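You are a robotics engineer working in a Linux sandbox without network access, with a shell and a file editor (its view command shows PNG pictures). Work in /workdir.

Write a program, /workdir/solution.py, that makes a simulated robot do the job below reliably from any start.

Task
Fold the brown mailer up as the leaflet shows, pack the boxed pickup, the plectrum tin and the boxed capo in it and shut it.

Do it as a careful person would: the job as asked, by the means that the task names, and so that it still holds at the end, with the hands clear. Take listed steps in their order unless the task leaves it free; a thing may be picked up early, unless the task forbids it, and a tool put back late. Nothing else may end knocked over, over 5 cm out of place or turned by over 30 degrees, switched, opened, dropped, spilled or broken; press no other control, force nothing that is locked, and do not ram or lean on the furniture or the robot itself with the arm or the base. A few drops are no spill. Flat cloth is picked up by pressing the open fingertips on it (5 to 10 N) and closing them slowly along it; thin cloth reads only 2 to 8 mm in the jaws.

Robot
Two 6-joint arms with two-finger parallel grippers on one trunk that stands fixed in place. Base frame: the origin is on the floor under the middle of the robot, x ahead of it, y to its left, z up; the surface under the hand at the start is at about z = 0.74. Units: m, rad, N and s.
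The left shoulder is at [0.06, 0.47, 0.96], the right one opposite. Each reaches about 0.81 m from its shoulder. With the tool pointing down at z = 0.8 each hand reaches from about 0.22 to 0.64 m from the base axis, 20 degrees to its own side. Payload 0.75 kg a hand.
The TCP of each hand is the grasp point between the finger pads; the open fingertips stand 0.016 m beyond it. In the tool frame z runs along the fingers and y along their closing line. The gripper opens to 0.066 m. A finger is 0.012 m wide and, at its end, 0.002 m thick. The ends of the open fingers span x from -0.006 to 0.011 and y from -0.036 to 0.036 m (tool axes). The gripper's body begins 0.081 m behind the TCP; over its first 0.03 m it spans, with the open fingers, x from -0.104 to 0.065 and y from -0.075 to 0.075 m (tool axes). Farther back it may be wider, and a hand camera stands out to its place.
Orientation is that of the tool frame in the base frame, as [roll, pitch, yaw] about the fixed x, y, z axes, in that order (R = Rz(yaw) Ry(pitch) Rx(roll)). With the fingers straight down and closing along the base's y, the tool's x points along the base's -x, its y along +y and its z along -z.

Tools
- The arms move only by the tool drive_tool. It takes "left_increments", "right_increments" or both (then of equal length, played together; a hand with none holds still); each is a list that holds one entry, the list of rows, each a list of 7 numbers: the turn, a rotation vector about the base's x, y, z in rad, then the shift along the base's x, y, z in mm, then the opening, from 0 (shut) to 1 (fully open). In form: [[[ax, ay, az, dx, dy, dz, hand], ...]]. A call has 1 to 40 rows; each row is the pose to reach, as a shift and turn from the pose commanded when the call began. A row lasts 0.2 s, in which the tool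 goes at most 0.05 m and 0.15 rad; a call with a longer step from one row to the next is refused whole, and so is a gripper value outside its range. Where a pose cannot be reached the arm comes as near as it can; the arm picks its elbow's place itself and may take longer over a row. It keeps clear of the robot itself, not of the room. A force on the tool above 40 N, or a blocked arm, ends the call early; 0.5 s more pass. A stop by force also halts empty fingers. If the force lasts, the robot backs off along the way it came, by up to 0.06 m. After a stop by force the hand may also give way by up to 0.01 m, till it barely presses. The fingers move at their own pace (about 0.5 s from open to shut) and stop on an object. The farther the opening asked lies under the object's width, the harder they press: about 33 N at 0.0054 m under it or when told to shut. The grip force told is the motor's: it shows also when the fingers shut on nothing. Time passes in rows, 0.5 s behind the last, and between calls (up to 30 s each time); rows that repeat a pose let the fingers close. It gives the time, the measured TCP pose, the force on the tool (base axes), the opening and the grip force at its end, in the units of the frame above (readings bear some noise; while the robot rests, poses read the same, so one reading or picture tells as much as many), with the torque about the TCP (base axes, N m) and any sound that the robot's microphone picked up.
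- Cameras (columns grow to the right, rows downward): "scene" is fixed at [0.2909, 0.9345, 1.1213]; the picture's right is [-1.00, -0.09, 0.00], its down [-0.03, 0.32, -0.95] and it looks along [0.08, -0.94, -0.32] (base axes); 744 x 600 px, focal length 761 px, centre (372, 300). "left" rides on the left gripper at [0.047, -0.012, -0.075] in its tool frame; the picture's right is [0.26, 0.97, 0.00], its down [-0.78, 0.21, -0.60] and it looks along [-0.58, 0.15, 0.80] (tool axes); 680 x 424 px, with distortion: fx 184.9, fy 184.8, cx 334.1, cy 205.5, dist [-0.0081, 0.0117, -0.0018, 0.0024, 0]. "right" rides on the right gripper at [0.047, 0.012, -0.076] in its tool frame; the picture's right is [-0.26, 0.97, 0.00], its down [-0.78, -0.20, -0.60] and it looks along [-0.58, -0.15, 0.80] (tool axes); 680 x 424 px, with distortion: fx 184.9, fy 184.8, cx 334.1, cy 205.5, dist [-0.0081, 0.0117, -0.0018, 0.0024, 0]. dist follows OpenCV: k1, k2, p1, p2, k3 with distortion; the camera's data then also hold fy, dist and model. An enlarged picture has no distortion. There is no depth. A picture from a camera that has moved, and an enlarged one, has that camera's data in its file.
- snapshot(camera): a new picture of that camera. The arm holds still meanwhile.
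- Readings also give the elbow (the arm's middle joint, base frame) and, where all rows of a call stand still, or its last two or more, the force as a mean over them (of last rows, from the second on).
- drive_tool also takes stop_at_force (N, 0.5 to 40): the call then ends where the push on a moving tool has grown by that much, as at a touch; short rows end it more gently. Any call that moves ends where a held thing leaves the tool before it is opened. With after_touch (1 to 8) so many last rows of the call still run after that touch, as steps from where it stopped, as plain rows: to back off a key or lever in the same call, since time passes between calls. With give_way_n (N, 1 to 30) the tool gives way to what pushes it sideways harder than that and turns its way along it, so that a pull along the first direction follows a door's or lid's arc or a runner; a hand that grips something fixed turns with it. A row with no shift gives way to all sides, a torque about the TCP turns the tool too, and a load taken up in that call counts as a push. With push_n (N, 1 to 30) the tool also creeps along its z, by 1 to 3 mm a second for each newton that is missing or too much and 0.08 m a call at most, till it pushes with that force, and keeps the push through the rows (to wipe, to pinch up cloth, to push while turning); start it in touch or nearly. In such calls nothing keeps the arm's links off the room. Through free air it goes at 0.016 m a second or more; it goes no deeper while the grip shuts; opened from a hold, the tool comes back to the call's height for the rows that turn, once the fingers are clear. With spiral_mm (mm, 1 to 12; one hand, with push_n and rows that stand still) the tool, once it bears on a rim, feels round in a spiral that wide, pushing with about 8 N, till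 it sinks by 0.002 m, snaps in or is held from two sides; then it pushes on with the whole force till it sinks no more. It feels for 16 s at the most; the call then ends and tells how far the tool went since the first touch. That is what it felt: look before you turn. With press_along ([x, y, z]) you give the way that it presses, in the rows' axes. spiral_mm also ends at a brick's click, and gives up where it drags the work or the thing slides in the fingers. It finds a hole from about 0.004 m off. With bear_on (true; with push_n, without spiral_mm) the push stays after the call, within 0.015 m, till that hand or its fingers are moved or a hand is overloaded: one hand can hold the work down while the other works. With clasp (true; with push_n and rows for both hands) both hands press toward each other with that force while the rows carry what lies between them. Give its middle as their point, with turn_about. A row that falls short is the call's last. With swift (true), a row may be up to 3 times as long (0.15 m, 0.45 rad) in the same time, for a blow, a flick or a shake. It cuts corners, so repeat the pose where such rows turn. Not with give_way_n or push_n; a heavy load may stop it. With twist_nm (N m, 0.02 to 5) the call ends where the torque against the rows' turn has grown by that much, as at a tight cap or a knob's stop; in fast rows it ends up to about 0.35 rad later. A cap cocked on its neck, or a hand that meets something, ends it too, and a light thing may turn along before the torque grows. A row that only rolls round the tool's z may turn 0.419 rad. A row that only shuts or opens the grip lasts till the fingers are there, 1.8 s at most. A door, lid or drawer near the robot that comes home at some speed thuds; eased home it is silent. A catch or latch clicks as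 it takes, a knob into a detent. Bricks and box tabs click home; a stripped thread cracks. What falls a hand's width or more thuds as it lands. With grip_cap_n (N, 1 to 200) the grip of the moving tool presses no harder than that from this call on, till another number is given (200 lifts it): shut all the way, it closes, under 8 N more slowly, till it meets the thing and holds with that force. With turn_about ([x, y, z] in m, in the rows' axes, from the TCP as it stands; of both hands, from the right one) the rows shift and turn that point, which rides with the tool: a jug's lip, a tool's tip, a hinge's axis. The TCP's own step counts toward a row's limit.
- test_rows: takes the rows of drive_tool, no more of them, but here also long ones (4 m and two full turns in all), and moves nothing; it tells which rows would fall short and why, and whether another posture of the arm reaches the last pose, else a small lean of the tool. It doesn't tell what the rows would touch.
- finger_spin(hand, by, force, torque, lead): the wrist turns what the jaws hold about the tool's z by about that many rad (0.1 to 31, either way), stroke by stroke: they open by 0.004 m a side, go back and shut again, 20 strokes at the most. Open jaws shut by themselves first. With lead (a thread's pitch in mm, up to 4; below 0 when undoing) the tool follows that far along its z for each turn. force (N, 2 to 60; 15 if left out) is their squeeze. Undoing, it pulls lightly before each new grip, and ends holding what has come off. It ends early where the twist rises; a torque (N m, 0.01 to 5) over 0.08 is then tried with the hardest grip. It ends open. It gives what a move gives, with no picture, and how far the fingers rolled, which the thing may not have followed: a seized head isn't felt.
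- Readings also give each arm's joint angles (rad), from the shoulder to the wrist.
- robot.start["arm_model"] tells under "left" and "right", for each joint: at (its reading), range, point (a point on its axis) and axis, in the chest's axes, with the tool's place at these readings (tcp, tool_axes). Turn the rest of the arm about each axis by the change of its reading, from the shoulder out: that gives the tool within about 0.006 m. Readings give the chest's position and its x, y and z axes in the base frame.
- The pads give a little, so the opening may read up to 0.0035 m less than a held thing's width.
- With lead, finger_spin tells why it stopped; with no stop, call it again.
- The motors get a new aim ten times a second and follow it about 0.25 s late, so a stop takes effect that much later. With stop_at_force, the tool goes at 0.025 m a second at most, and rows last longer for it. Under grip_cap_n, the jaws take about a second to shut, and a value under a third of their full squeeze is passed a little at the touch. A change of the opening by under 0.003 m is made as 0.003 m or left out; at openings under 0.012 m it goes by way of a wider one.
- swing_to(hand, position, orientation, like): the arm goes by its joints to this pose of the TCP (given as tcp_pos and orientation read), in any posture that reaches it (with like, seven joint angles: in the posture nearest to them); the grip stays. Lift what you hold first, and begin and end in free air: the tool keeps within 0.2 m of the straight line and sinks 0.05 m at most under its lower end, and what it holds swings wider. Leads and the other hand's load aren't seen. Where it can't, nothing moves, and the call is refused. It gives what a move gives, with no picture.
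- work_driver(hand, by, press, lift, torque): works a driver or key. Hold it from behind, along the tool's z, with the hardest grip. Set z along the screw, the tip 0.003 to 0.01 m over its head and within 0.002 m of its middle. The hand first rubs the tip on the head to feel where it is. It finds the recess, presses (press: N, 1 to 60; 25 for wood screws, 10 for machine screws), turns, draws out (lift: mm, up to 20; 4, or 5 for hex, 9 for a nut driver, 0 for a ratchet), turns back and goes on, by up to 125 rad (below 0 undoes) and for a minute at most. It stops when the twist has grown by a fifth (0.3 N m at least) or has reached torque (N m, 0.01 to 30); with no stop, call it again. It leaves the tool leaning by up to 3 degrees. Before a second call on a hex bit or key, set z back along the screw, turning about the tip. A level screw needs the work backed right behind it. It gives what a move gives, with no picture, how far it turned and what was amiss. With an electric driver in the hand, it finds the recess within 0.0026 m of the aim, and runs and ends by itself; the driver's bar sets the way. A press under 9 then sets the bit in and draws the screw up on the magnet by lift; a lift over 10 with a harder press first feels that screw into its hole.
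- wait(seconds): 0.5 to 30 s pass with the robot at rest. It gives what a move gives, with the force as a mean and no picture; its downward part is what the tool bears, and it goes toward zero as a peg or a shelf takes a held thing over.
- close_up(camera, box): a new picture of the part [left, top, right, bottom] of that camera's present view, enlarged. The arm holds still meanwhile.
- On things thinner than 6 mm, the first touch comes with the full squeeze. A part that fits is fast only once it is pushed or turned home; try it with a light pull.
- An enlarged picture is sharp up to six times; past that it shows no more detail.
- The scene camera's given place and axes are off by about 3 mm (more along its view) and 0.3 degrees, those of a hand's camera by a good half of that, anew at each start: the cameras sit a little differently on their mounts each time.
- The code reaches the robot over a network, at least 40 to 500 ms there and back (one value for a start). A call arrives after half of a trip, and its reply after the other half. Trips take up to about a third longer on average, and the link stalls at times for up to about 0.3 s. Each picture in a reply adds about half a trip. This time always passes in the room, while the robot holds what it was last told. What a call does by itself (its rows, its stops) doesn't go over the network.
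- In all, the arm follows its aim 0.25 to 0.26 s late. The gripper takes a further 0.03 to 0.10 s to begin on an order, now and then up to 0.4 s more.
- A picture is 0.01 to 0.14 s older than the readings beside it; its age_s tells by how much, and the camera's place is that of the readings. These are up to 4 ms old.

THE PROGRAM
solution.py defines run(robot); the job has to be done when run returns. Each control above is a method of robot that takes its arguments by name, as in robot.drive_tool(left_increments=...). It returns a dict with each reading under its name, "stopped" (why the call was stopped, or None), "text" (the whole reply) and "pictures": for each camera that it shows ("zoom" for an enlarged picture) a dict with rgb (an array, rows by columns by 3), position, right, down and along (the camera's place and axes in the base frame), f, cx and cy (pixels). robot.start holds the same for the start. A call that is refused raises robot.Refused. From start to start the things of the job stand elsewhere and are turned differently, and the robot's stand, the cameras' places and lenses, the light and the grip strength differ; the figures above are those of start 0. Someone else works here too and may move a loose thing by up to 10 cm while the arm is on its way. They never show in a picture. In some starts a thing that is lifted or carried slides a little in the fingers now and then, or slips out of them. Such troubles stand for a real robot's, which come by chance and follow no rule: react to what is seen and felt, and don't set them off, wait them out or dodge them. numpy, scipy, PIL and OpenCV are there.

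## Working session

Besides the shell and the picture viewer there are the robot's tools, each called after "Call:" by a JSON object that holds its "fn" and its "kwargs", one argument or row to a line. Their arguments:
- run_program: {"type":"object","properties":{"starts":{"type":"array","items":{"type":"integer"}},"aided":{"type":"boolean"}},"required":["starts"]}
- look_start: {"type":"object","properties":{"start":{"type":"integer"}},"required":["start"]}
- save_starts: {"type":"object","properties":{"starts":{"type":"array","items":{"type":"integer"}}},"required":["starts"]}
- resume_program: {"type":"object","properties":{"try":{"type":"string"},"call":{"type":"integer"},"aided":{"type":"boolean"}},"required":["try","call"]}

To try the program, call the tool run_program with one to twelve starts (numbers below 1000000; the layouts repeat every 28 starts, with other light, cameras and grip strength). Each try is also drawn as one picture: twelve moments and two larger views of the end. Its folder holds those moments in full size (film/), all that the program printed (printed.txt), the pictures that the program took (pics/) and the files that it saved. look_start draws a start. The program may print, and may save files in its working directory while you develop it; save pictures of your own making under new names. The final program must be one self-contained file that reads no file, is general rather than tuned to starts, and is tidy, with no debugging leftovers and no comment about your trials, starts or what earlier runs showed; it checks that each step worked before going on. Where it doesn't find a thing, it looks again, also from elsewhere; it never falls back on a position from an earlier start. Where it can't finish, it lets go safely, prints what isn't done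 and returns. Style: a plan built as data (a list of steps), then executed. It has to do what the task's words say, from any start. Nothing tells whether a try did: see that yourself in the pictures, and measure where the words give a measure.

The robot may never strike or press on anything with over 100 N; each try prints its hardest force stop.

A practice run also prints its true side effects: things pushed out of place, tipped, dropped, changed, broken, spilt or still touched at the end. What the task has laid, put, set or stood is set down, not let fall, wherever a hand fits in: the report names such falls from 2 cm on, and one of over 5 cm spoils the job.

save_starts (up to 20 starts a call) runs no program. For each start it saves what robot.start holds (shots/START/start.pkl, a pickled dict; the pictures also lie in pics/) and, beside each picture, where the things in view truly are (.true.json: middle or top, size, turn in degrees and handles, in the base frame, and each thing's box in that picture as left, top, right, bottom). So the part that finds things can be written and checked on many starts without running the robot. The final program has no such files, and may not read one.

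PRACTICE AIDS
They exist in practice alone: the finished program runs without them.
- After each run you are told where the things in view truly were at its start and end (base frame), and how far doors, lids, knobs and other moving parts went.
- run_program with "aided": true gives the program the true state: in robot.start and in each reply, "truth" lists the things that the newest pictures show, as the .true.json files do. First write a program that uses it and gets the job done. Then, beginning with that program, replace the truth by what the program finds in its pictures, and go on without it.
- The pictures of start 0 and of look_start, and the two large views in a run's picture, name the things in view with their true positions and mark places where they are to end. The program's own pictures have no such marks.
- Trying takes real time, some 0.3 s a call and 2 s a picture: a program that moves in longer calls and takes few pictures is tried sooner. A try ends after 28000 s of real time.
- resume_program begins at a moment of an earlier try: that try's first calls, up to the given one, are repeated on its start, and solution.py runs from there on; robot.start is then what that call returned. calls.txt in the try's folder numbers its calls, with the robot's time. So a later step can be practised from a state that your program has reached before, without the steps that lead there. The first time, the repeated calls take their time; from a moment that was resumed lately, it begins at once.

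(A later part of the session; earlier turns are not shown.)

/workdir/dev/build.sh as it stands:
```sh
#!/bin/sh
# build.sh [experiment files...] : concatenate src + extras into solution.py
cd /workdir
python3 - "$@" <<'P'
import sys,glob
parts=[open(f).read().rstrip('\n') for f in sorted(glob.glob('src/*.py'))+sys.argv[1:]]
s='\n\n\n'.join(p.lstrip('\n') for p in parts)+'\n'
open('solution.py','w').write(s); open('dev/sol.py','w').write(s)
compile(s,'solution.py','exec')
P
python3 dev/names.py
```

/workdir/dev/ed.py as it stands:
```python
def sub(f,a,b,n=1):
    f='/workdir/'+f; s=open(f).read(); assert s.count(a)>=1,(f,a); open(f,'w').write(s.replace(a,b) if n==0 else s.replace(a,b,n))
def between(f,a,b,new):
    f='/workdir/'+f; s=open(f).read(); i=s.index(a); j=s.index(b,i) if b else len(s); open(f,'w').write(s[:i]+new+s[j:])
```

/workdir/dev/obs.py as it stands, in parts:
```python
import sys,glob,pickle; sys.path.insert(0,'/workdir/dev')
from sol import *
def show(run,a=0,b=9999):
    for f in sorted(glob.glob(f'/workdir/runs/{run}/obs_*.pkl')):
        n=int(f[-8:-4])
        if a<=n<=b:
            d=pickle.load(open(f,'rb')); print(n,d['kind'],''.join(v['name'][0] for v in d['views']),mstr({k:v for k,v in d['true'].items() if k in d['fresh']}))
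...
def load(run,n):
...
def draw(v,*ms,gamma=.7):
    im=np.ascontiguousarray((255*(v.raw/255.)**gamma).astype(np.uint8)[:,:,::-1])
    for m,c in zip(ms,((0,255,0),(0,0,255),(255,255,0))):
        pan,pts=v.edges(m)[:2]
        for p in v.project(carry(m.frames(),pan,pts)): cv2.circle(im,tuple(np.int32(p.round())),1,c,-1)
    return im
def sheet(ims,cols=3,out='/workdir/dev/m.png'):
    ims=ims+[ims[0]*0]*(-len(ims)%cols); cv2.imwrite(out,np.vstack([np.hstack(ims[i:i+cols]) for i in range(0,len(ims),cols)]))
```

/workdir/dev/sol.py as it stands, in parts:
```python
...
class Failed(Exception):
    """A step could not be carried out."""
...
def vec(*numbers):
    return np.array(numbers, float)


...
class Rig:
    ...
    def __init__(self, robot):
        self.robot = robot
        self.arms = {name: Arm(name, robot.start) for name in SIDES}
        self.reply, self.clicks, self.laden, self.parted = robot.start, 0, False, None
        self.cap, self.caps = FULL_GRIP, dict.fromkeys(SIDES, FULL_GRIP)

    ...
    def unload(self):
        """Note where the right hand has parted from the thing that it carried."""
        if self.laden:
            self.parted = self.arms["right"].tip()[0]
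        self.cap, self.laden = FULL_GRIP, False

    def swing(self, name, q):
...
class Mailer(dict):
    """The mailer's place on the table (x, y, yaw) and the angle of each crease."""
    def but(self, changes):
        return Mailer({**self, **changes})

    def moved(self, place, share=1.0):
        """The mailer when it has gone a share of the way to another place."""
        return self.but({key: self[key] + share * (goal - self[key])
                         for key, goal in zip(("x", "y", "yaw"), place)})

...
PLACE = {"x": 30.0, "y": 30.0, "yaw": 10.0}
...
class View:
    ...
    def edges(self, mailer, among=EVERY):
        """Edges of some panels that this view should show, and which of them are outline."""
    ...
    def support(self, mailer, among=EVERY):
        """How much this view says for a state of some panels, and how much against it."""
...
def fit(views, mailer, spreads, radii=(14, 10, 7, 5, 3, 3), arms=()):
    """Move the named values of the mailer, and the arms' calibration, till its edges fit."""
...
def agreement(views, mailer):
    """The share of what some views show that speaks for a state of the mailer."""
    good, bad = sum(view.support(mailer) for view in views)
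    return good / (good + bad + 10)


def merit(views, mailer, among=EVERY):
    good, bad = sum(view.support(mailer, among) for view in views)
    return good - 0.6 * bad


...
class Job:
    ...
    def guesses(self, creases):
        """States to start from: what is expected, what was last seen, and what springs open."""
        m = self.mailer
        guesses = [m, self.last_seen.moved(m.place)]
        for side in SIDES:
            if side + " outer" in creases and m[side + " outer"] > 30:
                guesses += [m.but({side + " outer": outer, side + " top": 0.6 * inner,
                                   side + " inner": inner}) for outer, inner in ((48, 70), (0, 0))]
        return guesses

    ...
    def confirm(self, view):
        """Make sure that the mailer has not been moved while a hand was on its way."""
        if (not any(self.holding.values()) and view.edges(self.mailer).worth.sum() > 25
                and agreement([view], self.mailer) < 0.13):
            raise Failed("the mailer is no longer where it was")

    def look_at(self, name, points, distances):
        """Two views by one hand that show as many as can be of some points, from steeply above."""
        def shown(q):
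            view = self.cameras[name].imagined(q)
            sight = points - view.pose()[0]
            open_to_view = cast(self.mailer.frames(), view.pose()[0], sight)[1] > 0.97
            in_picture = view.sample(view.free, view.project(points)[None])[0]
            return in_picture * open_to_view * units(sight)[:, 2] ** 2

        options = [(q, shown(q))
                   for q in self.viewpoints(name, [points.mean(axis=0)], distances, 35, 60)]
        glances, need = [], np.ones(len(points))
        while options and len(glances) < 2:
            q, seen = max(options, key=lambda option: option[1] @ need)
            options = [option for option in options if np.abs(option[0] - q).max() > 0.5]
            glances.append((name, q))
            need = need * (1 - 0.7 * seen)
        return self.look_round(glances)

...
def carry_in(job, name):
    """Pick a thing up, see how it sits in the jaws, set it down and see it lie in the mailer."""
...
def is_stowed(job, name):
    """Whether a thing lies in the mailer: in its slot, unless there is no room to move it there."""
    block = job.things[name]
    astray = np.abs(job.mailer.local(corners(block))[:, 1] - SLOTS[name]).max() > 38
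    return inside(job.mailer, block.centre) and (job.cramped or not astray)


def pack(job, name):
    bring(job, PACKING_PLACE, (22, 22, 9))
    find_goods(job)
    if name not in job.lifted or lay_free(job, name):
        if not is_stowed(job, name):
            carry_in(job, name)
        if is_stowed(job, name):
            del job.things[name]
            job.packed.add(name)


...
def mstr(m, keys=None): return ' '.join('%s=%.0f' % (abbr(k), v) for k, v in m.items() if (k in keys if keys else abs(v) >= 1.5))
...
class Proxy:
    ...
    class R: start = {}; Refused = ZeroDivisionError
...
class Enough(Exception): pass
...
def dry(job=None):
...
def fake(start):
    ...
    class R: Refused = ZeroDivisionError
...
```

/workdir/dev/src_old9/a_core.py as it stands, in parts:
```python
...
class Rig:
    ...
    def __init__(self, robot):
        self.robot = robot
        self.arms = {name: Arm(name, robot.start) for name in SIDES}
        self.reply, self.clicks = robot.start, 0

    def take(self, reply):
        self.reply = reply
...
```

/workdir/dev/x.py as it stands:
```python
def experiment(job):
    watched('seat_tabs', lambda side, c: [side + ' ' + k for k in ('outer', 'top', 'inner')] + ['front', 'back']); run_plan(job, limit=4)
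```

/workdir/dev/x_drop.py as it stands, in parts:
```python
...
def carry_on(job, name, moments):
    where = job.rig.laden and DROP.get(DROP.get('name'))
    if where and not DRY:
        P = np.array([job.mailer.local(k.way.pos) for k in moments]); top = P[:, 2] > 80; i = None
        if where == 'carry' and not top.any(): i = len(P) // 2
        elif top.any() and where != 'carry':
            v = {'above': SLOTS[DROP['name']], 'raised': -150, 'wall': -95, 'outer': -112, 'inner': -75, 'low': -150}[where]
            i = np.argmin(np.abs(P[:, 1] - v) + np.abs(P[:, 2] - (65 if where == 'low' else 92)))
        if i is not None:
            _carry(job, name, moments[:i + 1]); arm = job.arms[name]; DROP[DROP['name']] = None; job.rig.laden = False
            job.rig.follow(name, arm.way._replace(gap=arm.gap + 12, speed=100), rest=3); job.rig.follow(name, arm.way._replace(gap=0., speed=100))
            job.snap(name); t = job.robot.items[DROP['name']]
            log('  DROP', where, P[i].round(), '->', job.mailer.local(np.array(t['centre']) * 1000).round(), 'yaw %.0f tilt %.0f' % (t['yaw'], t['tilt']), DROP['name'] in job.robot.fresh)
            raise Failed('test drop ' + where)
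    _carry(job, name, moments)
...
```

```bash
cd /workdir; cat > /tmp/e3.py <<'E'
import sys; sys.path.insert(0,'/workdir/dev')
from ed import *
between('src/f_job.py','''        if (not any(self.holding.values()) and view.edges''','''
    def look_at''','''        m = self.mailer
        if any(self.holding.values()) or view.edges(m).worth.sum() < 25:
            return
        if all(agreement([view], m.moved(m.place + vec(*error, 0))) < 0.22
               for error in itertools.product((0, -3.5, 3.5), repeat=2)):
            raise Failed("the mailer is no longer where it was")
''')
A='src/a_core.py'
sub(A,'''        self.reply, self.clicks, self.laden, self.parted = robot.start, 0, False, None
''','''        self.reply, self.clicks = robot.start, 0
        self.laden, self.fumbled, self.parted = False, False, None
''')
sub(A,'''            if self.laden:
                self.unload()
                raise''','''            if self.laden:
                self.fumbled = True
                self.unload()
                raise''')
K='src/k_plan.py'
sub(K,'''def pack(job, name):
''','''def pack(job, name):
    """Put a thing in the mailer; one that has fallen in is taken up and set down properly."""
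''')
sub(K,'''        if not is_stowed(job, name):
            carry_in(job, name)
''','''        if job.rig.fumbled or not is_stowed(job, name):
            job.rig.fumbled = False
            carry_in(job, name)
''')
sub('dev/x_drop.py',"job.rig.laden = False\n","job.rig.unload(); job.rig.fumbled = True\n")
E
python3 /tmp/e3.py; sh dev/dry.sh 2 | tail -2; sh dev/build.sh dev/hook.py dev/x_drop.py; cd dev; python3 - <<'E'
import sol
from sol import *
import os
j=fake(2); dry(j)
E
cd ..; tail -3 solution.py
```

```text
* DONE {} x=307 y=152 yaw=11
cpu 46 s, robot 2025 s
== before find the goods x1 t=0
== before push the board aside x1 t=16
    0 right 15 at [   6. -334.    4.] lean 0 az 0 close 155 q345 [ 0.   0.9 -0.6]
== before lay the blank square x1 t=43
    0 left 15 at [-0. 55.  2.] lean 8 az 119 close 29 q345 [-0.   0.5  0. ]
    0 right 15 at [   0. -135.    3.] lean 20 az -131 close 139 q345 [-0.   0.6  0. ]
== before fold the back wall up x1 t=110
    0 right 15 at [40.  0.  5.] lean 30 az -142 close -52 q345 [-0.4  0.7 -2.4]
    0 left 14 at [ 82. 128.   4.] lean 12 az 31 close 90 q345 [-0.2  1.  -0.4]
    0 left 15 at [106. 109.  20.] lean 50 az 57 close 90 q345 [-0.8  1.3  0.4]
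    0 right 11 at [  87. -118.  148.] lean 70 az -86 close 0 q345 [1.6 1.  1. ]
    0 left 15 at [-3. 15. 27.] lean 15 az 90 close -0 q345 [-0.3  0.8  1. ]
== before turn the left back ear in x1 t=381
    0 right 15 at [-25. -20.   5.] lean 30 az -121 close 149 q345 [ 0.   0.5 -0. ]
    0 left 10 at [102. 120.  22.] lean 56 az 75 close -15 q345 [-1.   1.4  2.1]
== before turn the right back ear in x1 t=493
    0 left 9 at [-25.  20.   5.] lean 30 az 108 close 18 q345 [-0.9  0.4  1.3]
    0 right 3 at [ 102. -120.   22.] lean 56 az -85 close -175 q345 [ 1.1  1.  -1.8]
== before fold the front wall up and its left ear in x1 t=600
    0 right 12 at [-45. -30.   4.] lean 15 az -95 close -5 q345 [0.1 1.  2.6]
    0 left 10 at [-82. 128.   4.] lean 12 az 149 close 90 q345 [ 0.1  0.4 -0.9]
    0 left 10 at [-106.  109.   19.] lean 48 az 117 close 90 q345 [-2.4  0.7  1.8]
    0 right 7 at [-78. -50.  36.] lean 35 az -132 close 180 q345 [-0.5  0.4 -0. ]
    0 left 1 at [-53. 141.  43.] lean 12 az 135 close -135 q345 [-0.1  0.5 -2.7]
== before fold the front wall up and its right ear in x1 t=822
    0 left 8 at [-62.  15.  40.] lean 35 az 90 close 180 q345 [-1.   0.7 -1.3]
    0 right 14 at [ -81. -138.   43.] lean 12 az -135 close -45 q345 [-0.1  0.7 -2.7]
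== before lift the right side flap x1 t=950
    0 right 3 at [  -5. -226.   18.] lean 44 az -95 close 95 q345 [ 1.6  0.6 -0.9]
== before roll the right side wall over x1 t=1022
    0 right 2 at [ -10. -226.   18.] lean 45 az -100 close 100 q345 [ 1.8  0.6 -1.1]
== before lift the left side flap x1 t=1109
    0 right 13 at [-25. -95.  42.] lean 25 az 180 close 90 q345 [-0.5  1.1  1.4]
    0 left 15 at [ -5. 226.  18.] lean 44 az 95 close 85 q345 [-1.4  0.8  1.2]
== before roll the left side wall over x1 t=1220
    0 left 8 at [ -5. 226.  18.] lean 44 az 95 close 85 q345 [-1.4  0.8  1.2]
== before pack the pickup x1 t=1306
    0 right 1 at [  88. -286.   13.] lean 16 az 79 close 169 q345 [-0.2  1.2 -0.7]
== before pack the tin x1 t=1395
    0 right -4 at [   7. -274.   14.] lean 16 az -110 close -20 q345 [0.4 0.5 2.1]
== before pack the capo x1 t=1487
    0 right 1 at [ -67. -247.   13.] lean 16 az 81 close 171 q345 [-0.2  1.1 -0.4]
== before bend the tuck flap x1 t=1567
    0 left 6 at [-10.  95.  42.] lean 25 az 180 close 90 q345 [ 0.6  0.8 -1.5]
    0 right 0 at [ 62. -56. 223.] lean 65 az -90 close 0 q345 [1.4 0.8 1.4]
== before bend the wings x1 t=1694
    0 left 1 at [ 62. 119. 140.] lean 35 az 90 close 0 q345 [-0.7  1.   1.7]
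    0 right 11 at [  62. -119.  140.] lean 42 az -90 close 180 q345 [ 0.8  0.9 -1.4]
== before turn the wings in x1 t=1883
    0 left 15 at [ 52. 104. 140.] lean 60 az 90 close 180 q345 [-1.2  1.2 -0.9]
    0 right 14 at [  52. -104.  140.] lean 70 az -90 close 0 q345 [1.7 1.  0.8]
== before shut the lid x1 t=1949
    0 right 15 at [ 69. -68.   7.] lean 42 az -80 close 100 q345 [0.8 0.9 0.1]
    0 left 15 at [-34. -55. 132.] lean 6 az 0 close 0 q345 [-0.3  1.8  0.7]
== end t=2025
* DONE {} x=307 y=152 yaw=11
cpu 45 s, robot 2025 s
def experiment(job):
    DROP['k'] = int(os.getcwd().split('start')[-1]) % 6 if 'start' in os.getcwd() else int(abs(job.arms['left'].joints[0]) * 1000) % 6
    run_plan(job, limit=5)
```

Call:
{"fn": "run_program", "kwargs": {
  "starts": [94,95,97,99],
  "aided": true
}}

```text
start 94: the program ran to its end; ended at 3017 s after 827 calls; force stops 1, the hardest at 40 N; side effects: none; picture: runs/088_start94/film.png
truly, at the start (base frame, m): brown mailer middle [0.348, 0.236, 0.741], turned -86.0 degrees; boxed pickup middle [0.349, -0.113, 0.758], turned 63.0 degrees; brown mailer inside top [0.352, 0.236, 0.743], turned -86.0 degrees; plectrum tin middle [0.42, -0.154, 0.756], turned 54.0 degrees; boxed capo middle [0.487, -0.193, 0.756], turned 65.0 degrees; brown mailer right outer wall middle [0.356, 0.102, 0.741], turned to 0.0 degrees (shut 90.0, open 0.0); brown mailer back wall middle [0.445, 0.242, 0.741], turned to -0.0 degrees (shut 90.0, open 0.0); brown mailer right back ear middle [0.451, 0.119, 0.741], turned to 0.0 degrees (shut 90.0, open 0.0); brown mailer right wall top middle [0.359, 0.063, 0.741], turned to 0.0 degrees (shut 90.0, open 0.0); brown mailer front wall middle [0.251, 0.23, 0.741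], turned to 0.0 degrees (shut 90.0, open 0.0); brown mailer right front ear middle [0.26, 0.107, 0.741], turned to -0.0 degrees (shut 90.0, open 0.0); brown mailer right inner wall middle [0.361, 0.025, 0.741], turned to 0.0 degrees (shut 90.0, open 0.0); order board middle [0.416, -0.152, 0.744], turned 60.0 degrees; brown mailer lid middle [0.54, 0.248, 0.741], turned to -0.0 degrees (shut 90.0, open 0.0); brown mailer left outer wall middle [0.34, 0.369, 0.741], turned to 0.0 degrees (shut 90.0, open 0.0); brown mailer right lid wing middle [0.547, 0.134, 0.741], turned to 0.0 degrees (shut 90.0, open 0.0)
truly, at the end (base frame, m): 
truly, parts that move: brown mailer right outer wall turns from 90 (shut) to 0 (open) degrees: 0 at the start, 0 to 90.3 on the way, 89.6 at the end; brown mailer back wall turns from 90 (shut) to 0 (open) degrees: -0 at the start, -0 to 159.8 on the way, 91.1 at the end; brown mailer right back ear turns from 90 (shut) to 0 (open) degrees: 0 at the start, -70.3 to 138.6 on the way, 89.6 at the end; brown mailer right wall top turns from 90 (shut) to 0 (open) degrees: 0 at the start, -0.7 to 84.3 on the way, 84.3 at the end; brown mailer front wall turns from 90 (shut) to 0 (open) degrees: 0 at the start, 0 to 89.6 on the way, 89.3 at the end; brown mailer right front ear turns from 90 (shut) to 0 (open) degrees: -0 at the start, -0 to 149.9 on the way, 89.6 at the end; brown mailer right inner wall turns from 90 (shut) to 0 (open) degrees: 0 at the start, -0.6 to 100.4 on the way, 95.1 at the end; brown mailer lid turns from 90 (shut) to 0 (open) degrees: -0 at the start, -5.2 to 91.1 on the way, 91.1 at the end
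pack the pickup: test drop outer
pack the tin: test drop inner
pack the capo: test drop outer
put the board back: stopped in row 12 (right hand): the force on the tool passed its limit at 40 N (the readings are from after the stop); the commanded pose is now the measured one
* DONE {'lay the blank square': 3, 'pack the pickup': 3, 'pack the tin': 2, 'pack the capo': 3, 'bend the tuck flap': 2, 'put the board back': 2} x=376 y=93 RO=90 back=91 RBE=90 RT=84 front=89 RFE=90 RI=95 lid=91 LO=90 RW=98 LFE=90 LT=81 LBE=90 LW=98 tuck=88 LI=98

start 95: the program ran to its end; ended at 2106 s after 582 calls; force stops 0; side effects: wj order board was pushed out of place; picture: runs/088_start95/film.png
truly, at the start (base frame, m): brown mailer middle [0.338, 0.235, 0.741], turned -77.0 degrees; boxed pickup middle [0.418, -0.142, 0.758], turned 57.0 degrees; brown mailer inside top [0.342, 0.236, 0.743], turned -77.0 degrees; plectrum tin middle [0.484, -0.191, 0.756], turned 48.0 degrees; boxed capo middle [0.547, -0.237, 0.756], turned 59.0 degrees; brown mailer back wall middle [0.433, 0.257, 0.741], turned to -0.0 degrees (shut 90.0, open 0.0); brown mailer right back ear middle [0.459, 0.138, 0.741], turned to 0.0 degrees (shut 90.0, open 0.0); brown mailer right outer wall middle [0.368, 0.105, 0.741], turned to 0.0 degrees (shut 90.0, open 0.0); brown mailer right wall top middle [0.377, 0.067, 0.741], turned to 0.0 degrees (shut 90.0, open 0.0); brown mailer front wall middle [0.244, 0.213, 0.741], turned to 0.0 degrees (shut 90.0, open 0.0); brown mailer lid middle [0.526, 0.279, 0.741], turned to -0.0 degrees (shut 90.0, open 0.0); brown mailer right front ear middle [0.273, 0.094, 0.741], turned to -0.0 degrees (shut 90.0, open 0.0); brown mailer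 right lid wing middle [0.552, 0.168, 0.741], turned to 0.0 degrees (shut 90.0, open 0.0); brown mailer left back ear middle [0.404, 0.376, 0.741], turned to 0.0 degrees (shut 90.0, open 0.0); brown mailer right inner wall middle [0.386, 0.03, 0.741], turned to 0.0 degrees (shut 90.0, open 0.0); brown mailer left outer wall middle [0.308, 0.366, 0.741], turned to 0.0 degrees (shut 90.0, open 0.0)
truly, at the end (base frame, m): brown mailer middle [0.35, 0.011, 0.741], turned -91.0 degrees; boxed pickup middle [0.432, -0.247, 0.758], turned 28.0 degrees; brown mailer inside top [0.354, 0.011, 0.743], turned -91.0 degrees; plectrum tin middle [0.464, -0.308, 0.756], turned 21.0 degrees; boxed capo middle [0.5, -0.378, 0.756], turned 33.0 degrees
truly, parts that move: brown mailer back wall turns from 90 (shut) to 0 (open) degrees: -0 at the start, -0 to 156.8 on the way, 89.2 at the end; brown mailer right back ear turns from 90 (shut) to 0 (open) degrees: 0 at the start, -60.8 to 138.5 on the way, 89.6 at the end; brown mailer right outer wall turns from 90 (shut) to 0 (open) degrees: 0 at the start, -0.1 to 90.3 on the way, 89.7 at the end; brown mailer right wall top turns from 90 (shut) to 0 (open) degrees: 0 at the start, -0.2 to 81.3 on the way, 81.2 at the end; brown mailer front wall turns from 90 (shut) to 0 (open) degrees: 0 at the start, 0 to 89.3 on the way, 89.3 at the end; brown mailer lid turns from 90 (shut) to 0 (open) degrees: -0 at the start, -0.1 to 18 on the way, 4.6 at the end; brown mailer right front ear turns from 90 (shut) to 0 (open) degrees: -0 at the start, -0 to 146.9 on the way, 89.6 at the end; brown mailer right lid wing turns from 90 (shut) to 0 (open) degrees: 0 at the start, -0.4 to 3.6 on the way, 1.4 at the end
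pack the pickup: the mailer is no longer where it was
pack the pickup: the mailer is no longer where it was
pack the pickup: the mailer is no longer where it was
pack the pickup: the mailer is no longer where it was
pack the pickup: the mailer is no longer where it was
* gave up: pack the pickup {'push the board aside': 2, 'lay the blank square': 3, 'pack the pickup': 5} x=350 y=11 back=89 RBE=90 RO=90 RT=81 front=89 lid=5 RFE=90 LBE=90 RI=98 LO=90 LFE=90 LT=80 LI=100

start 97: the program ran to its end; ended at 2740 s after 774 calls; force stops 0; side effects: wj goods tin was dropped, not set down; plectrum tin was let fall 8 cm into its place; picture: runs/088_start97/film.png
truly, at the start (base frame, m): brown mailer middle [0.284, 0.104, 0.741], turned -68.0 degrees; boxed pickup middle [0.389, -0.223, 0.758], turned -29.0 degrees; brown mailer inside top [0.288, 0.105, 0.743], turned -68.0 degrees; plectrum tin middle [0.346, -0.292, 0.756], turned -38.0 degrees; boxed capo middle [0.304, -0.359, 0.756], turned -27.0 degrees; brown mailer right outer wall middle [0.335, -0.02, 0.741], turned to 0.0 degrees (shut 90.0, open 0.0); brown mailer right back ear middle [0.419, 0.027, 0.741], turned to 0.0 degrees (shut 90.0, open 0.0); brown mailer right wall top middle [0.35, -0.056, 0.741], turned to 0.0 degrees (shut 90.0, open 0.0); brown mailer back wall middle [0.374, 0.141, 0.741], turned to -0.0 degrees (shut 90.0, open 0.0); brown mailer right inner wall middle [0.364, -0.091, 0.741], turned to 0.0 degrees (shut 90.0, open 0.0); order board middle [0.348, -0.289, 0.744], turned -32.0 degrees; brown mailer right front ear middle [0.242, -0.046, 0.741], turned to -0.0 degrees (shut 90.0, open 0.0); brown mailer front wall middle [0.195, 0.067, 0.741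], turned to 0.0 degrees (shut 90.0, open 0.0); brown mailer right lid wing middle [0.506, 0.072, 0.741], turned to 0.0 degrees (shut 90.0, open 0.0); brown mailer lid middle [0.463, 0.177, 0.741], turned to -0.0 degrees (shut 90.0, open 0.0); brown mailer left back ear middle [0.327, 0.254, 0.741], turned to 0.0 degrees (shut 90.0, open 0.0)
truly, at the end (base frame, m): brown mailer inside top [0.36, 0.099, 0.743], turned -91.0 degrees
truly, parts that move: brown mailer right outer wall turns from 90 (shut) to 0 (open) degrees: 0 at the start, 0 to 90.3 on the way, 89.7 at the end; brown mailer right back ear turns from 90 (shut) to 0 (open) degrees: 0 at the start, -70.7 to 134.6 on the way, 89.6 at the end; brown mailer right wall top turns from 90 (shut) to 0 (open) degrees: 0 at the start, -0.4 to 82.6 on the way, 82.6 at the end; brown mailer back wall turns from 90 (shut) to 0 (open) degrees: -0 at the start, -0 to 159.9 on the way, 91.1 at the end; brown mailer right inner wall turns from 90 (shut) to 0 (open) degrees: 0 at the start, -0.3 to 110 on the way, 96.8 at the end; brown mailer right front ear turns from 90 (shut) to 0 (open) degrees: -0 at the start, -0 to 143.4 on the way, 89.6 at the end; brown mailer front wall turns from 90 (shut) to 0 (open) degrees: 0 at the start, 0 to 89.6 on the way, 89.3 at the end; brown mailer right lid wing turns from 90 (shut) to 0 (open) degrees: 0 at the start, -4.8 to 152.1 on the way, 97.8 at the end
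pack the pickup: test drop wall
pack the tin: test drop above
pack the capo: test drop raised
* DONE {'lay the blank square': 3, 'pack the pickup': 3, 'pack the tin': 2, 'pack the capo': 2, 'bend the tuck flap': 2} x=356 y=99 RO=90 RBE=90 RT=83 back=91 RI=97 RFE=90 front=89 RW=98 lid=91 LBE=90 LO=90 LT=86 LI=94 LW=97 LFE=90 tuck=88

start 99: the program ran to its end; ended at 3021 s after 800 calls; force stops 0; side effects: none; picture: runs/088_start99/film.png
truly, at the start (base frame, m): brown mailer middle [0.299, 0.243, 0.741], turned -116.0 degrees; boxed pickup middle [0.443, -0.25, 0.758], turned -153.0 degrees; brown mailer inside top [0.302, 0.241, 0.743], turned -116.0 degrees; plectrum tin middle [0.409, -0.175, 0.756], turned -162.0 degrees; boxed capo middle [0.377, -0.104, 0.756], turned -151.0 degrees; brown mailer back wall middle [0.386, 0.2, 0.741], turned to -0.0 degrees (shut 90.0, open 0.0); brown mailer lid middle [0.472, 0.158, 0.741], turned to -0.0 degrees (shut 90.0, open 0.0); brown mailer right back ear middle [0.331, 0.091, 0.741], turned to 0.0 degrees (shut 90.0, open 0.0); brown mailer right lid wing middle [0.422, 0.056, 0.741], turned to 0.0 degrees (shut 90.0, open 0.0); brown mailer left back ear middle [0.439, 0.311, 0.741], turned to 0.0 degrees (shut 90.0, open 0.0); brown mailer right outer wall middle [0.24, 0.123, 0.741], turned to 0.0 degrees (shut 90.0, open 0.0); brown mailer left lid wing middle [0.522, 0.26, 0.741], turned to 0.0 degrees (shut 90.0, open 0.0); brown mailer right wall top middle [0.223, 0.088, 0.741], turned to 0.0 degrees (shut 90.0, open 0.0); brown mailer left outer wall middle [0.358, 0.363, 0.741], turned to 0.0 degrees (shut 90.0, open 0.0); brown mailer tuck flap middle [0.554, 0.118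, 0.741], turned to -0.0 degrees (shut 90.0, open 0.0); brown mailer front wall middle [0.212, 0.286, 0.741], turned to 0.0 degrees (shut 90.0, open 0.0)
truly, at the end (base frame, m): 
truly, parts that move: brown mailer back wall turns from 90 (shut) to 0 (open) degrees: -0 at the start, -0 to 154 on the way, 91.1 at the end; brown mailer lid turns from 90 (shut) to 0 (open) degrees: -0 at the start, -7.9 to 91.1 on the way, 91.1 at the end; brown mailer right back ear turns from 90 (shut) to 0 (open) degrees: 0 at the start, -51.2 to 133.9 on the way, 89.6 at the end; brown mailer right lid wing turns from 90 (shut) to 0 (open) degrees: 0 at the start, -3.2 to 152.6 on the way, 97.8 at the end; brown mailer left back ear turns from 90 (shut) to 0 (open) degrees: 0 at the start, -51.2 to 135.6 on the way, 89.6 at the end; brown mailer right outer wall turns from 90 (shut) to 0 (open) degrees: 0 at the start, 0 to 90.3 on the way, 89.7 at the end; brown mailer left lid wing turns from 90 (shut) to 0 (open) degrees: 0 at the start, -1.1 to 153 on the way, 97.6 at the end; brown mailer right wall top turns from 90 (shut) to 0 (open) degrees: 0 at the start, 0 to 81.2 on the way, 80.9 at the end
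pack the pickup: test drop carry
pack the tin: test drop low
pack the capo: test drop wall
* DONE {'lay the blank square': 4, 'pack the pickup': 2, 'pack the tin': 2, 'pack the capo': 3, 'bend the tuck flap': 2} x=364 y=101 yaw=-2 back=91 lid=91 RBE=90 RW=98 LBE=90 RO=90 LW=98 RT=81 LO=90 tuck=88 front=89 RFE=90 RI=98 LT=88 LFE=90 LI=91
```

```bash
cd /workdir; L() { grep -v -E '^    [0-9]+ (left|right)|^     \. |^        T' runs/$1/log.txt | sed -e 's/front=90 back=90 lid.*RI=90/../' | cut -c1-170; }; L 088_start95 | sed -n '/before pack the pickup x1/,/x3/p'; echo; L 088_start97 | sed -n '/before pack the tin x1/,/before pack the capo x1/p'; echo; sed -n '/before put the board back x1/,$p' runs/088_start94/log.txt | cut -c1-170; echo; grep -h -A4 'before lay the blank' runs/088_start99/log.txt | cut -c1-150; grep -h 'retrieve' runs/088_*/log.txt | cut -c1-120
```

```text
== CP 425 before pack the pickup x1 t=1544
  goods 430 v2 board [ 461 -303] 28 e2 pickup [ 427 -234] 31 e1 tin [ 464 -306] 21 e2 capo [ 499 -376] 33 e3
    settle 433 pickup 0.73 [ 0.  -0.2] -1.0
    settle 433 pickup 0.72 [1. 0.] -0.7
    settle 433 plain pickup 0.77 [0.1 0.1] -1.0
    settle 433 plain pickup 0.77 [-0.2  0. ] -0.3
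    inhand 438 pickup 0.88 [-1.2 -0.2  1.6] [-0.   0.1  0.5] gap 41.6 true [-2.4  1.6  1. ]
  TROUBLE 438 Failed('the mailer is no longer where it was') 
  look 452 v3 a0.77 .. x=349 y=7 yaw=-0 moved [-1  1  0]
== CP 452 before pack the pickup x2 t=1638
  goods 457 v2 board [ 462 -303] 27 e2 tin [ 464 -307] 21 e1 capo [ 500 -376] 32 e2
  retrieve 462 pickup v2 [  80. -243.   18.] 30 w42 tilt 0 e[-1.  0.  0.] true tilt 0
    settle 465 pickup 0.74 [1.3 0.3] 1.2
    settle 465 pickup 0.73 [1.1 0.2] -0.9
    settle 465 plain pickup 0.78 [1.4 0.7] 1.4
    settle 465 plain pickup 0.78 [-0.4  0.3] -0.6
    inhand 469 pickup 0.88 [-2.3 -0.8  1.9] [ 0.   1.3 -1.1] gap 41.4 true [-2.8  0.7  0.8]
  TROUBLE 469 Failed('the mailer is no longer where it was') 
  look 483 v3 a0.68 .. x=350 y=9 yaw=-1 moved [1 2 0]
== CP 483 before pack the pickup x3 t=1747

== CP 514 before pack the tin x1 t=1736
  goods 519 v2 board [ 345 -302] 149 e12 tin [ 343 -304] 143 e14 capo [ 302 -372] 154 e12
    settle 521 tin 0.82 [-2.   1.6] -1.4
    settle 521 tin 0.83 [-0.5  0.3] -0.3
    inhand 524 tin 0.85 [ 0.4 -1.  -0.6] [-0.  -0.3  0.6] gap 41.2 true [9.  5.4 2.2]
  HEARD 526 thud
  DROP above [-4. 31. 96.] -> [-5. 26. 11.] yaw -1 tilt 0 True
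  TROUBLE 528 Failed('test drop above') 
  look 545 v5 a0.62 .. x=343 y=12 yaw=0 moved [-1 -1  0]
== CP 545 before pack the tin x2 t=1831
  goods 550 v2 board [ 346 -303] 149 e12 capo [ 302 -372] 153 e12
  retrieve 556 tin v2 [ 1. 33. 11.] 1 w42 tilt 0 e[ 5.  7. -0.] true tilt 0
    settle 559 tin 0.84 [ 1.4 -1.1] -0.4
    settle 559 tin 0.85 [-1.1  2.5] 0.1
    inhand 563 tin 0.93 [-0.2  0.3 -2.9] [0.  0.4 0.5] gap 42.2 true [-5.8 -5.2 -0.4]
  look 572 v3 a0.67 x=344 y=13 yaw=1 moved [1 1 0]
  retrieve 577 tin v2 [ 0. 48. 11.] -1 w42 tilt 0 e[ 5.  7. -0.] true tilt 0
== CP 577 before pack the capo x1 t=1956

== CP 800 before put the board back x1 t=2946
    800 right 15 at [ -88. -434.    4.] lean 0 az 0 close 147 q345 [-0.   0.6 -0.6]
  STOP 804 stopped in row 12 (right hand): the force on the tool passed its limit at 40 N (the readings are from after the stop); the commanded pose is now the measured o
  TROUBLE 804 Failed('stopped in row 12 (right hand): the force on the tool passed its limit at 40 N (the readings are from after the stop); the commanded pose is now the
  look 816 v3 a0.82 front=90 back=90 lid=89 tuck=89 LFE=90 LBE=90 LW=88 LO=90 LT=90 LI=90 RFE=90 RBE=90 RW=64 RO=90 RT=90 RI=90 x=373 y=95 yaw=2 moved [0 2 0] OFF LW 88/9
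== CP 816 before put the board back x2 t=2988
    816 right 15 at [ -86. -436.    4.] lean 0 az 0 close 147 q345 [-0.   0.6 -0.6]
  goods 824 v2 board [ 411 -150] 59 e4
== CP 827 end t=3017

== CP 58 before lay the blank square x1 t=166
    58 left 15 at [190.  40.   3.] lean 20 az 171 close 81 q345 [-0.1  0.5  0.1]
    61 right 11 at [ 190. -115.    3.] lean 20 az -103 close 167 q345 [-0.   0.9  0.1]
  look 75 v3 a0.80 x=318 y=179 yaw=-18 moved [  3  79 -18]
== CP 75 before lay the blank square x2 t=216
    75 left 13 at [  0. 135.   2.] lean 8 az 163 close 73 q345 [-0.1  0.5  0.2]
    78 right 14 at [  -0. -135.    2.] lean 8 az -98 close 172 q345 [0.  1.  0.1]
  look 92 v3 a0.84 x=314 y=115 yaw=-6 moved [-1 15 -6]
== CP 92 before lay the blank square x3 t=264
    92 left 14 at [  0. 135.   2.] lean 8 az 145 close 55 q345 [-0.   0.5  0. ]
    95 right 15 at [  -0. -135.    3.] lean 20 az -113 close 157 q345 [0.  0.5 0. ]
  look 109 v3 a0.74 x=314 y=105 yaw=-2 moved [-1  5 -2]
== CP 109 before fold the back wall up x1 t=309
--
== CP 169 before lay the blank square x4 t=544
    169 left 8 at [  0. 135.   5.] lean 45 az 143 close 53 q345 [-0.1 -0.4  0. ]
    174 right -3 at [  -0. -135.    4.] lean 32 az -130 close 140 q345 [ 0.1  0.3 -0. ]
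  look 189 v3 a0.76 x=406 y=97 yaw=-3 moved [ 1 -1  1]
== CP 189 before turn the left back ear in x1 t=604
  retrieve 432 pickup v2 [ -12. -136.   10.] 1 w42 tilt 0 e[-1.  3.  0.] true tilt 180
  retrieve 486 pickup v2 [ -15. -156.   10.] 1 w42 tilt 0 e[-1.  2.  0.] true tilt 180
  retrieve 505 pickup v2 [  5. -49.  13.] -0 w42 tilt 0 e[-2.  3.  0.] true tilt 180
  retrieve 541 tin v2 [-20.   5.  11.] -12 w42 tilt 0 e[-2.  1. -0.] true tilt 180
  retrieve 562 tin v2 [-2. 49. 11.] 1 w42 tilt 0 e[-3.  2. -0.] true tilt 180
  retrieve 601 capo v2 [  -7. -123.    8.] -0 w30 tilt 0 e[-1.  1.  0.] true tilt 180
  retrieve 655 capo v2 [  -9. -155.    8.] 1 w30 tilt 0 e[-1.  2.  0.] true tilt 180
  retrieve 676 capo v2 [ 4. -3. 11.] -1 w30 tilt 0 e[-1.  2.  0.] true tilt 180
  retrieve 462 pickup v2 [  80. -243.   18.] 30 w42 tilt 0 e[-1.  0.  0.] true tilt 0
  retrieve 493 pickup v2 [  82. -248.   18.] 29 w42 tilt 0 e[-1.  1.  0.] true tilt 0
  retrieve 525 pickup v2 [  81. -250.   18.] 28 w42 tilt 0 e[-1.  1.  0.] true tilt 0
  retrieve 557 pickup v2 [  85. -252.   18.] 27 w42 tilt 0 e[-1.  1.  0.] true tilt 0
  retrieve 439 pickup v2 [  -8. -137.   10.] 2 w42 tilt 0 e[7. 7. 0.] true tilt 180
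  retrieve 493 pickup v2 [ -16. -155.   10.] 1 w42 tilt 0 e[7. 6. 0.] true tilt 180
  retrieve 514 pickup v2 [  9. -50.  13.] 1 w42 tilt 0 e[9. 8. 0.] true tilt 180
  retrieve 556 tin v2 [ 1. 33. 11.] 1 w42 tilt 0 e[ 5.  7. -0.] true tilt 0
  retrieve 577 tin v2 [ 0. 48. 11.] -1 w42 tilt 0 e[ 5.  7. -0.] true tilt 0
  retrieve 626 capo v6 [ -16. -147.    8.] 3 w30 tilt 0 e[8. 7. 0.] true tilt 0
  retrieve 647 capo v2 [ 2. -1. 11.] 1 w30 tilt 0 e[7. 8. 0.] true tilt 0
  retrieve 464 pickup v2 [  57. -387.   10.] -23 w42 tilt 0 e[ 2. -2. -4.] true tilt 6
  retrieve 483 pickup v2 [ -1. -51.  13.] 3 w42 tilt 0 e[ 2. -1.  0.] true tilt 0
  retrieve 522 tin v2 [ -16. -155.   21.] -5 w16 tilt 0 e[ 1. -1.  0.] true tilt 90
  retrieve 542 tin v2 [ 3. 49. 24.] 1 w16 tilt 0 e[ 1. -2. -0.] true tilt 90
  retrieve 586 capo v2 [  -9. -128.    8.] -1 w30 tilt 0 e[ 1. -2.  0.] true tilt 180
  retrieve 641 capo v2 [  -9. -151.    8.] 3 w30 tilt 0 e[ 0. -0.  0.] true tilt 180
  retrieve 664 capo v2 [-3. -2. 11.] -0 w30 tilt 0 e[ 1. -2.  0.] true tilt 180
```

```bash
cd /workdir; sh dev/build.sh dev/hook.py dev/x.py; cat > /tmp/v.py <<'E'
import sys; sys.path.insert(0,'/workdir/dev')
from obs import *
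ims=[]
for run,n in (('088_start95',438),('088_start95',469),('088_start94',803),('088_start94',819)):
    fs=[int(f[-8:-4]) for f in glob.glob(f'/workdir/runs/{run}/obs_*.pkl')]; n=min(fs,key=lambda k:abs(k-n))
    d=load(run,n); v=d['V'][0]; print(n,d['kind'], agreement([v],d['prior']), v.edges(d['prior']).worth.sum(), v.support(d['prior']))
    ims.append(draw(v,d['prior']))
sheet(ims,2)
E
python3 /tmp/v.py; sed -n '800,808p' runs/088_start94/calls.txt | cut -c1-250; grep -h 'goods' runs/088_start94/log.txt | cut -c1-150
```

```text
438 confirm 0.08855214256134787 27.0 [ 5.4 45.5]
469 confirm 0.182754571654761 28.0 [11.  39.2]
803 confirm 0.6561843301967796 85.64086764757775 [62.8 22.9]
818 confirm 0.6913137904772008 84.57586833769125 [66.2 19.6]
800 2946.1 s drive_tool
801 2951.1 s drive_tool
802 2952.2 s drive_tool
803 2952.5 s snapshot
804 2955.7 s drive_tool
805 2956.7 s swing_to
806 2959.1 s drive_tool
807 2962.7 s drive_tool
808 2963.7 s swing_to
== CP 39 before find the goods x1 t=100
  goods 44 v2 board [ 416 -150] 60 e2
  goods 49 v2 board [ 415 -150] 60 e2 pickup [ 347 -111] 61 e3 tin [ 417 -151] 53 e4 capo [ 487 -191] 65 e2
  goods 58 v2 board [ 336 -282] 59 e3 pickup [ 270 -245] 62 e1 tin [ 339 -284] 53 e3 capo [ 406 -324] 65 e3
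  goods 401 v2 board [ 336 -282] 59 e3 pickup [ 270 -242] 63 e2 tin [ 339 -284] 53 e3 capo [ 407 -323] 64 e4
  goods 427 v2 board [ 336 -282] 59 e3 tin [ 340 -284] 53 e3 capo [ 407 -324] 64 e3
  goods 481 v2 board [ 336 -282] 59 e3 tin [ 339 -284] 53 e3 capo [ 406 -323] 64 e4
  goods 510 v2 board [ 336 -282] 59 e3 tin [ 340 -284] 52 e3 capo [ 407 -324] 64 e3
  goods 536 v2 board [ 337 -281] 59 e4 capo [ 407 -323] 64 e4
  goods 567 v2 board [ 336 -282] 59 e3 capo [ 407 -324] 64 e3
  goods 596 v2 board [ 336 -283] 59 e2
  goods 650 v2 board [ 335 -282] 59 e3
  goods 824 v2 board [ 411 -150] 59 e4
```

View /workdir/dev/m.png

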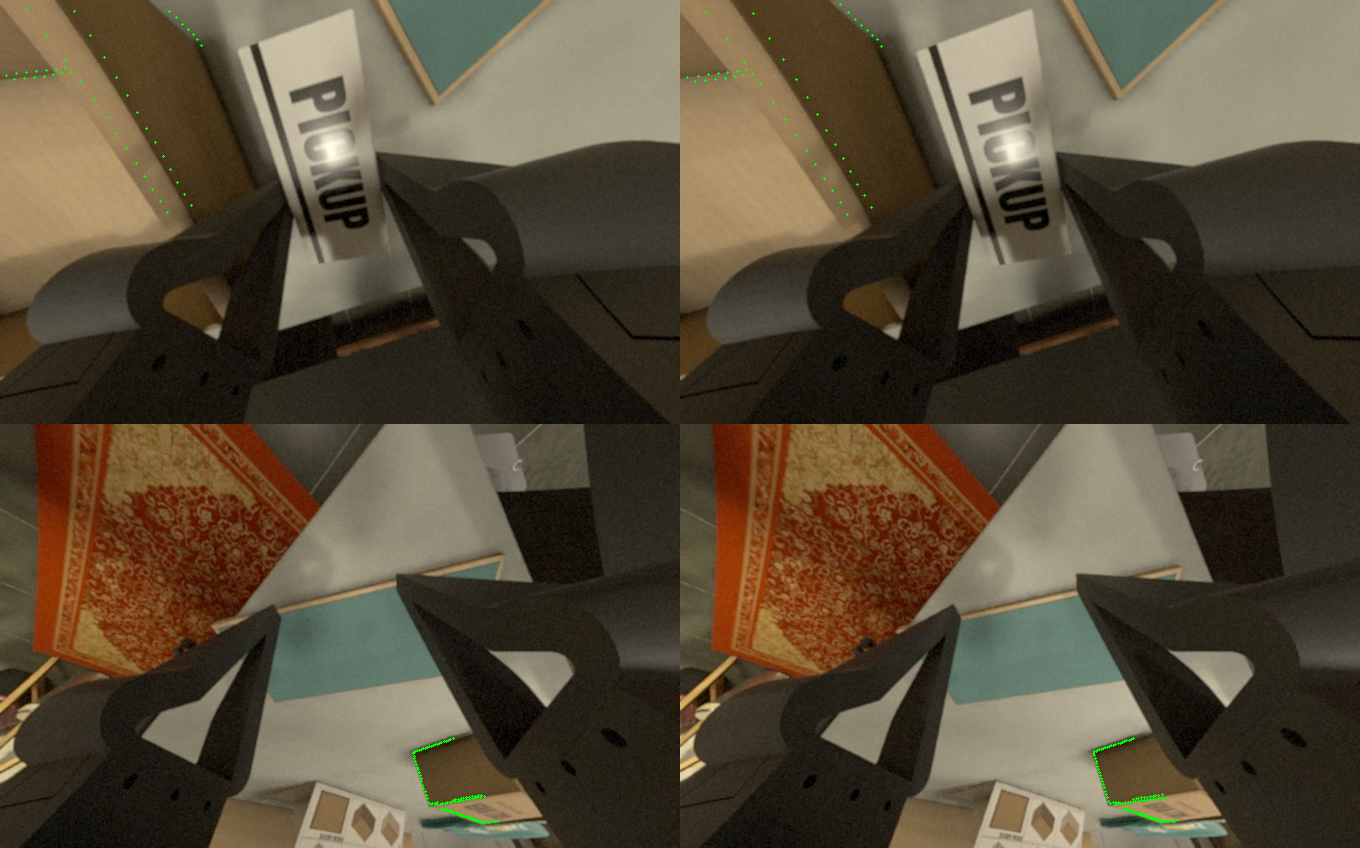

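```bash
cd /workdir; for r in runs/08[2378]_*; do grep -A4 'before shut the lid' $r/log.txt | grep look | cut -c1-90 | sed "s/^/${r#runs/}/"; done; cat > /tmp/v.py <<'E'
import sys; sys.path.insert(0,'/workdir/dev')
from obs import *
d=load('087_start92',815); R=Mailer(d['result']); T=R.but({'lid':91,'tuck':88})
F=fit(d['V'],T,PLACE,(7,5,3,3))
for m in (d['prior'],R,T,F): print(mstr(m,['x','y','yaw','lid','tuck','back','left wing','right wing']),merit(d['V'],m),agreement(d['V'],m))
sheet([draw(v,R)[40:330,130:560] for v in d['V']]+[draw(v,F)[40:330,130:560] for v in d['V']],3)
E
python3 /tmp/v.py
```

```text
082_start70  look 639 v3 a0.79 lid=88 tuck=90 x=372 y=97 yaw=-2 moved [-9 -3 -2]
082_start71  look 669 v3 a0.82 lid=90 tuck=87 x=369 y=100 yaw=-5 moved [-5  2 -2]
082_start73  look 669 v3 a0.84 lid=88 tuck=90 x=368 y=97 yaw=1 moved [-8 -2 -3]
082_start74  look 643 v3 a0.90 lid=90 tuck=89 x=369 y=99 yaw=-1 moved [-12  -4  -4]
082_start76  look 687 v3 a0.87 lid=88 tuck=90 x=367 y=94 yaw=-2 moved [-6  0 -4]
083_start79  look 616 v3 a0.84 lid=90 tuck=88 x=371 y=96 yaw=-1 moved [-9 -1 -2]
083_start80  look 585 v3 a0.79 lid=90 tuck=87 x=364 y=99 yaw=-2 moved [-8  0 -3]
083_start82  look 614 v3 a0.88 lid=88 tuck=90 x=368 y=92 yaw=3 moved [-12   1  -3]
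083_start84  look 592 v3 a0.78 lid=92 tuck=85 x=363 y=97 yaw=-5 moved [-8  0 -4]
083_start87  look 620 v3 a0.87 lid=90 tuck=89 x=364 y=99 yaw=-1 moved [-6  0 -3] OFF RW 90/98
083_start91  look 666 v3 a0.84 lid=90 tuck=87 x=368 y=101 yaw=-2 moved [-5  0 -5]
083_start96  look 578 v3 a0.83 lid=89 tuck=90 x=367 y=98 yaw=-3 moved [-6  1 -4]
087_start92  look 815 v3 a0.84 lid=80 tuck=92 x=369 y=93 yaw=-1 moved [-8  0 -2] OFF lid 80/91
087_start92  look 834 v3 a0.87 lid=90 tuck=85 x=368 y=92 yaw=-2 moved [-1 -1 -1]
088_start94  look 800 v3 a0.87 lid=90 tuck=89 x=373 y=93 yaw=2 moved [-5 -1 -3] OFF LW 86/98
088_start97  look 771 v3 a0.79 lid=90 tuck=90 x=361 y=105 yaw=-0 moved [-9  0 -5]
088_start99  look 788 v3 a0.77 lid=89 tuck=89 x=361 y=101 yaw=-2 moved [-10  -1  -2] OFF RW 87/98
back=90 lid=90 tuck=90 LW=100 RW=95 x=377 y=93 yaw=2 -104.46625389967363 0.27400428700219337
back=90 lid=80 tuck=92 LW=100 RW=95 x=369 y=93 yaw=-1 373.6207714088523 0.8407744014789651
back=90 lid=91 tuck=88 LW=100 RW=95 x=369 y=93 yaw=-1 383.75031590283805 0.849390742434888
back=90 lid=91 tuck=88 LW=100 RW=95 x=369 y=93 yaw=-1 383.4027705548107 0.8500618584133038
```

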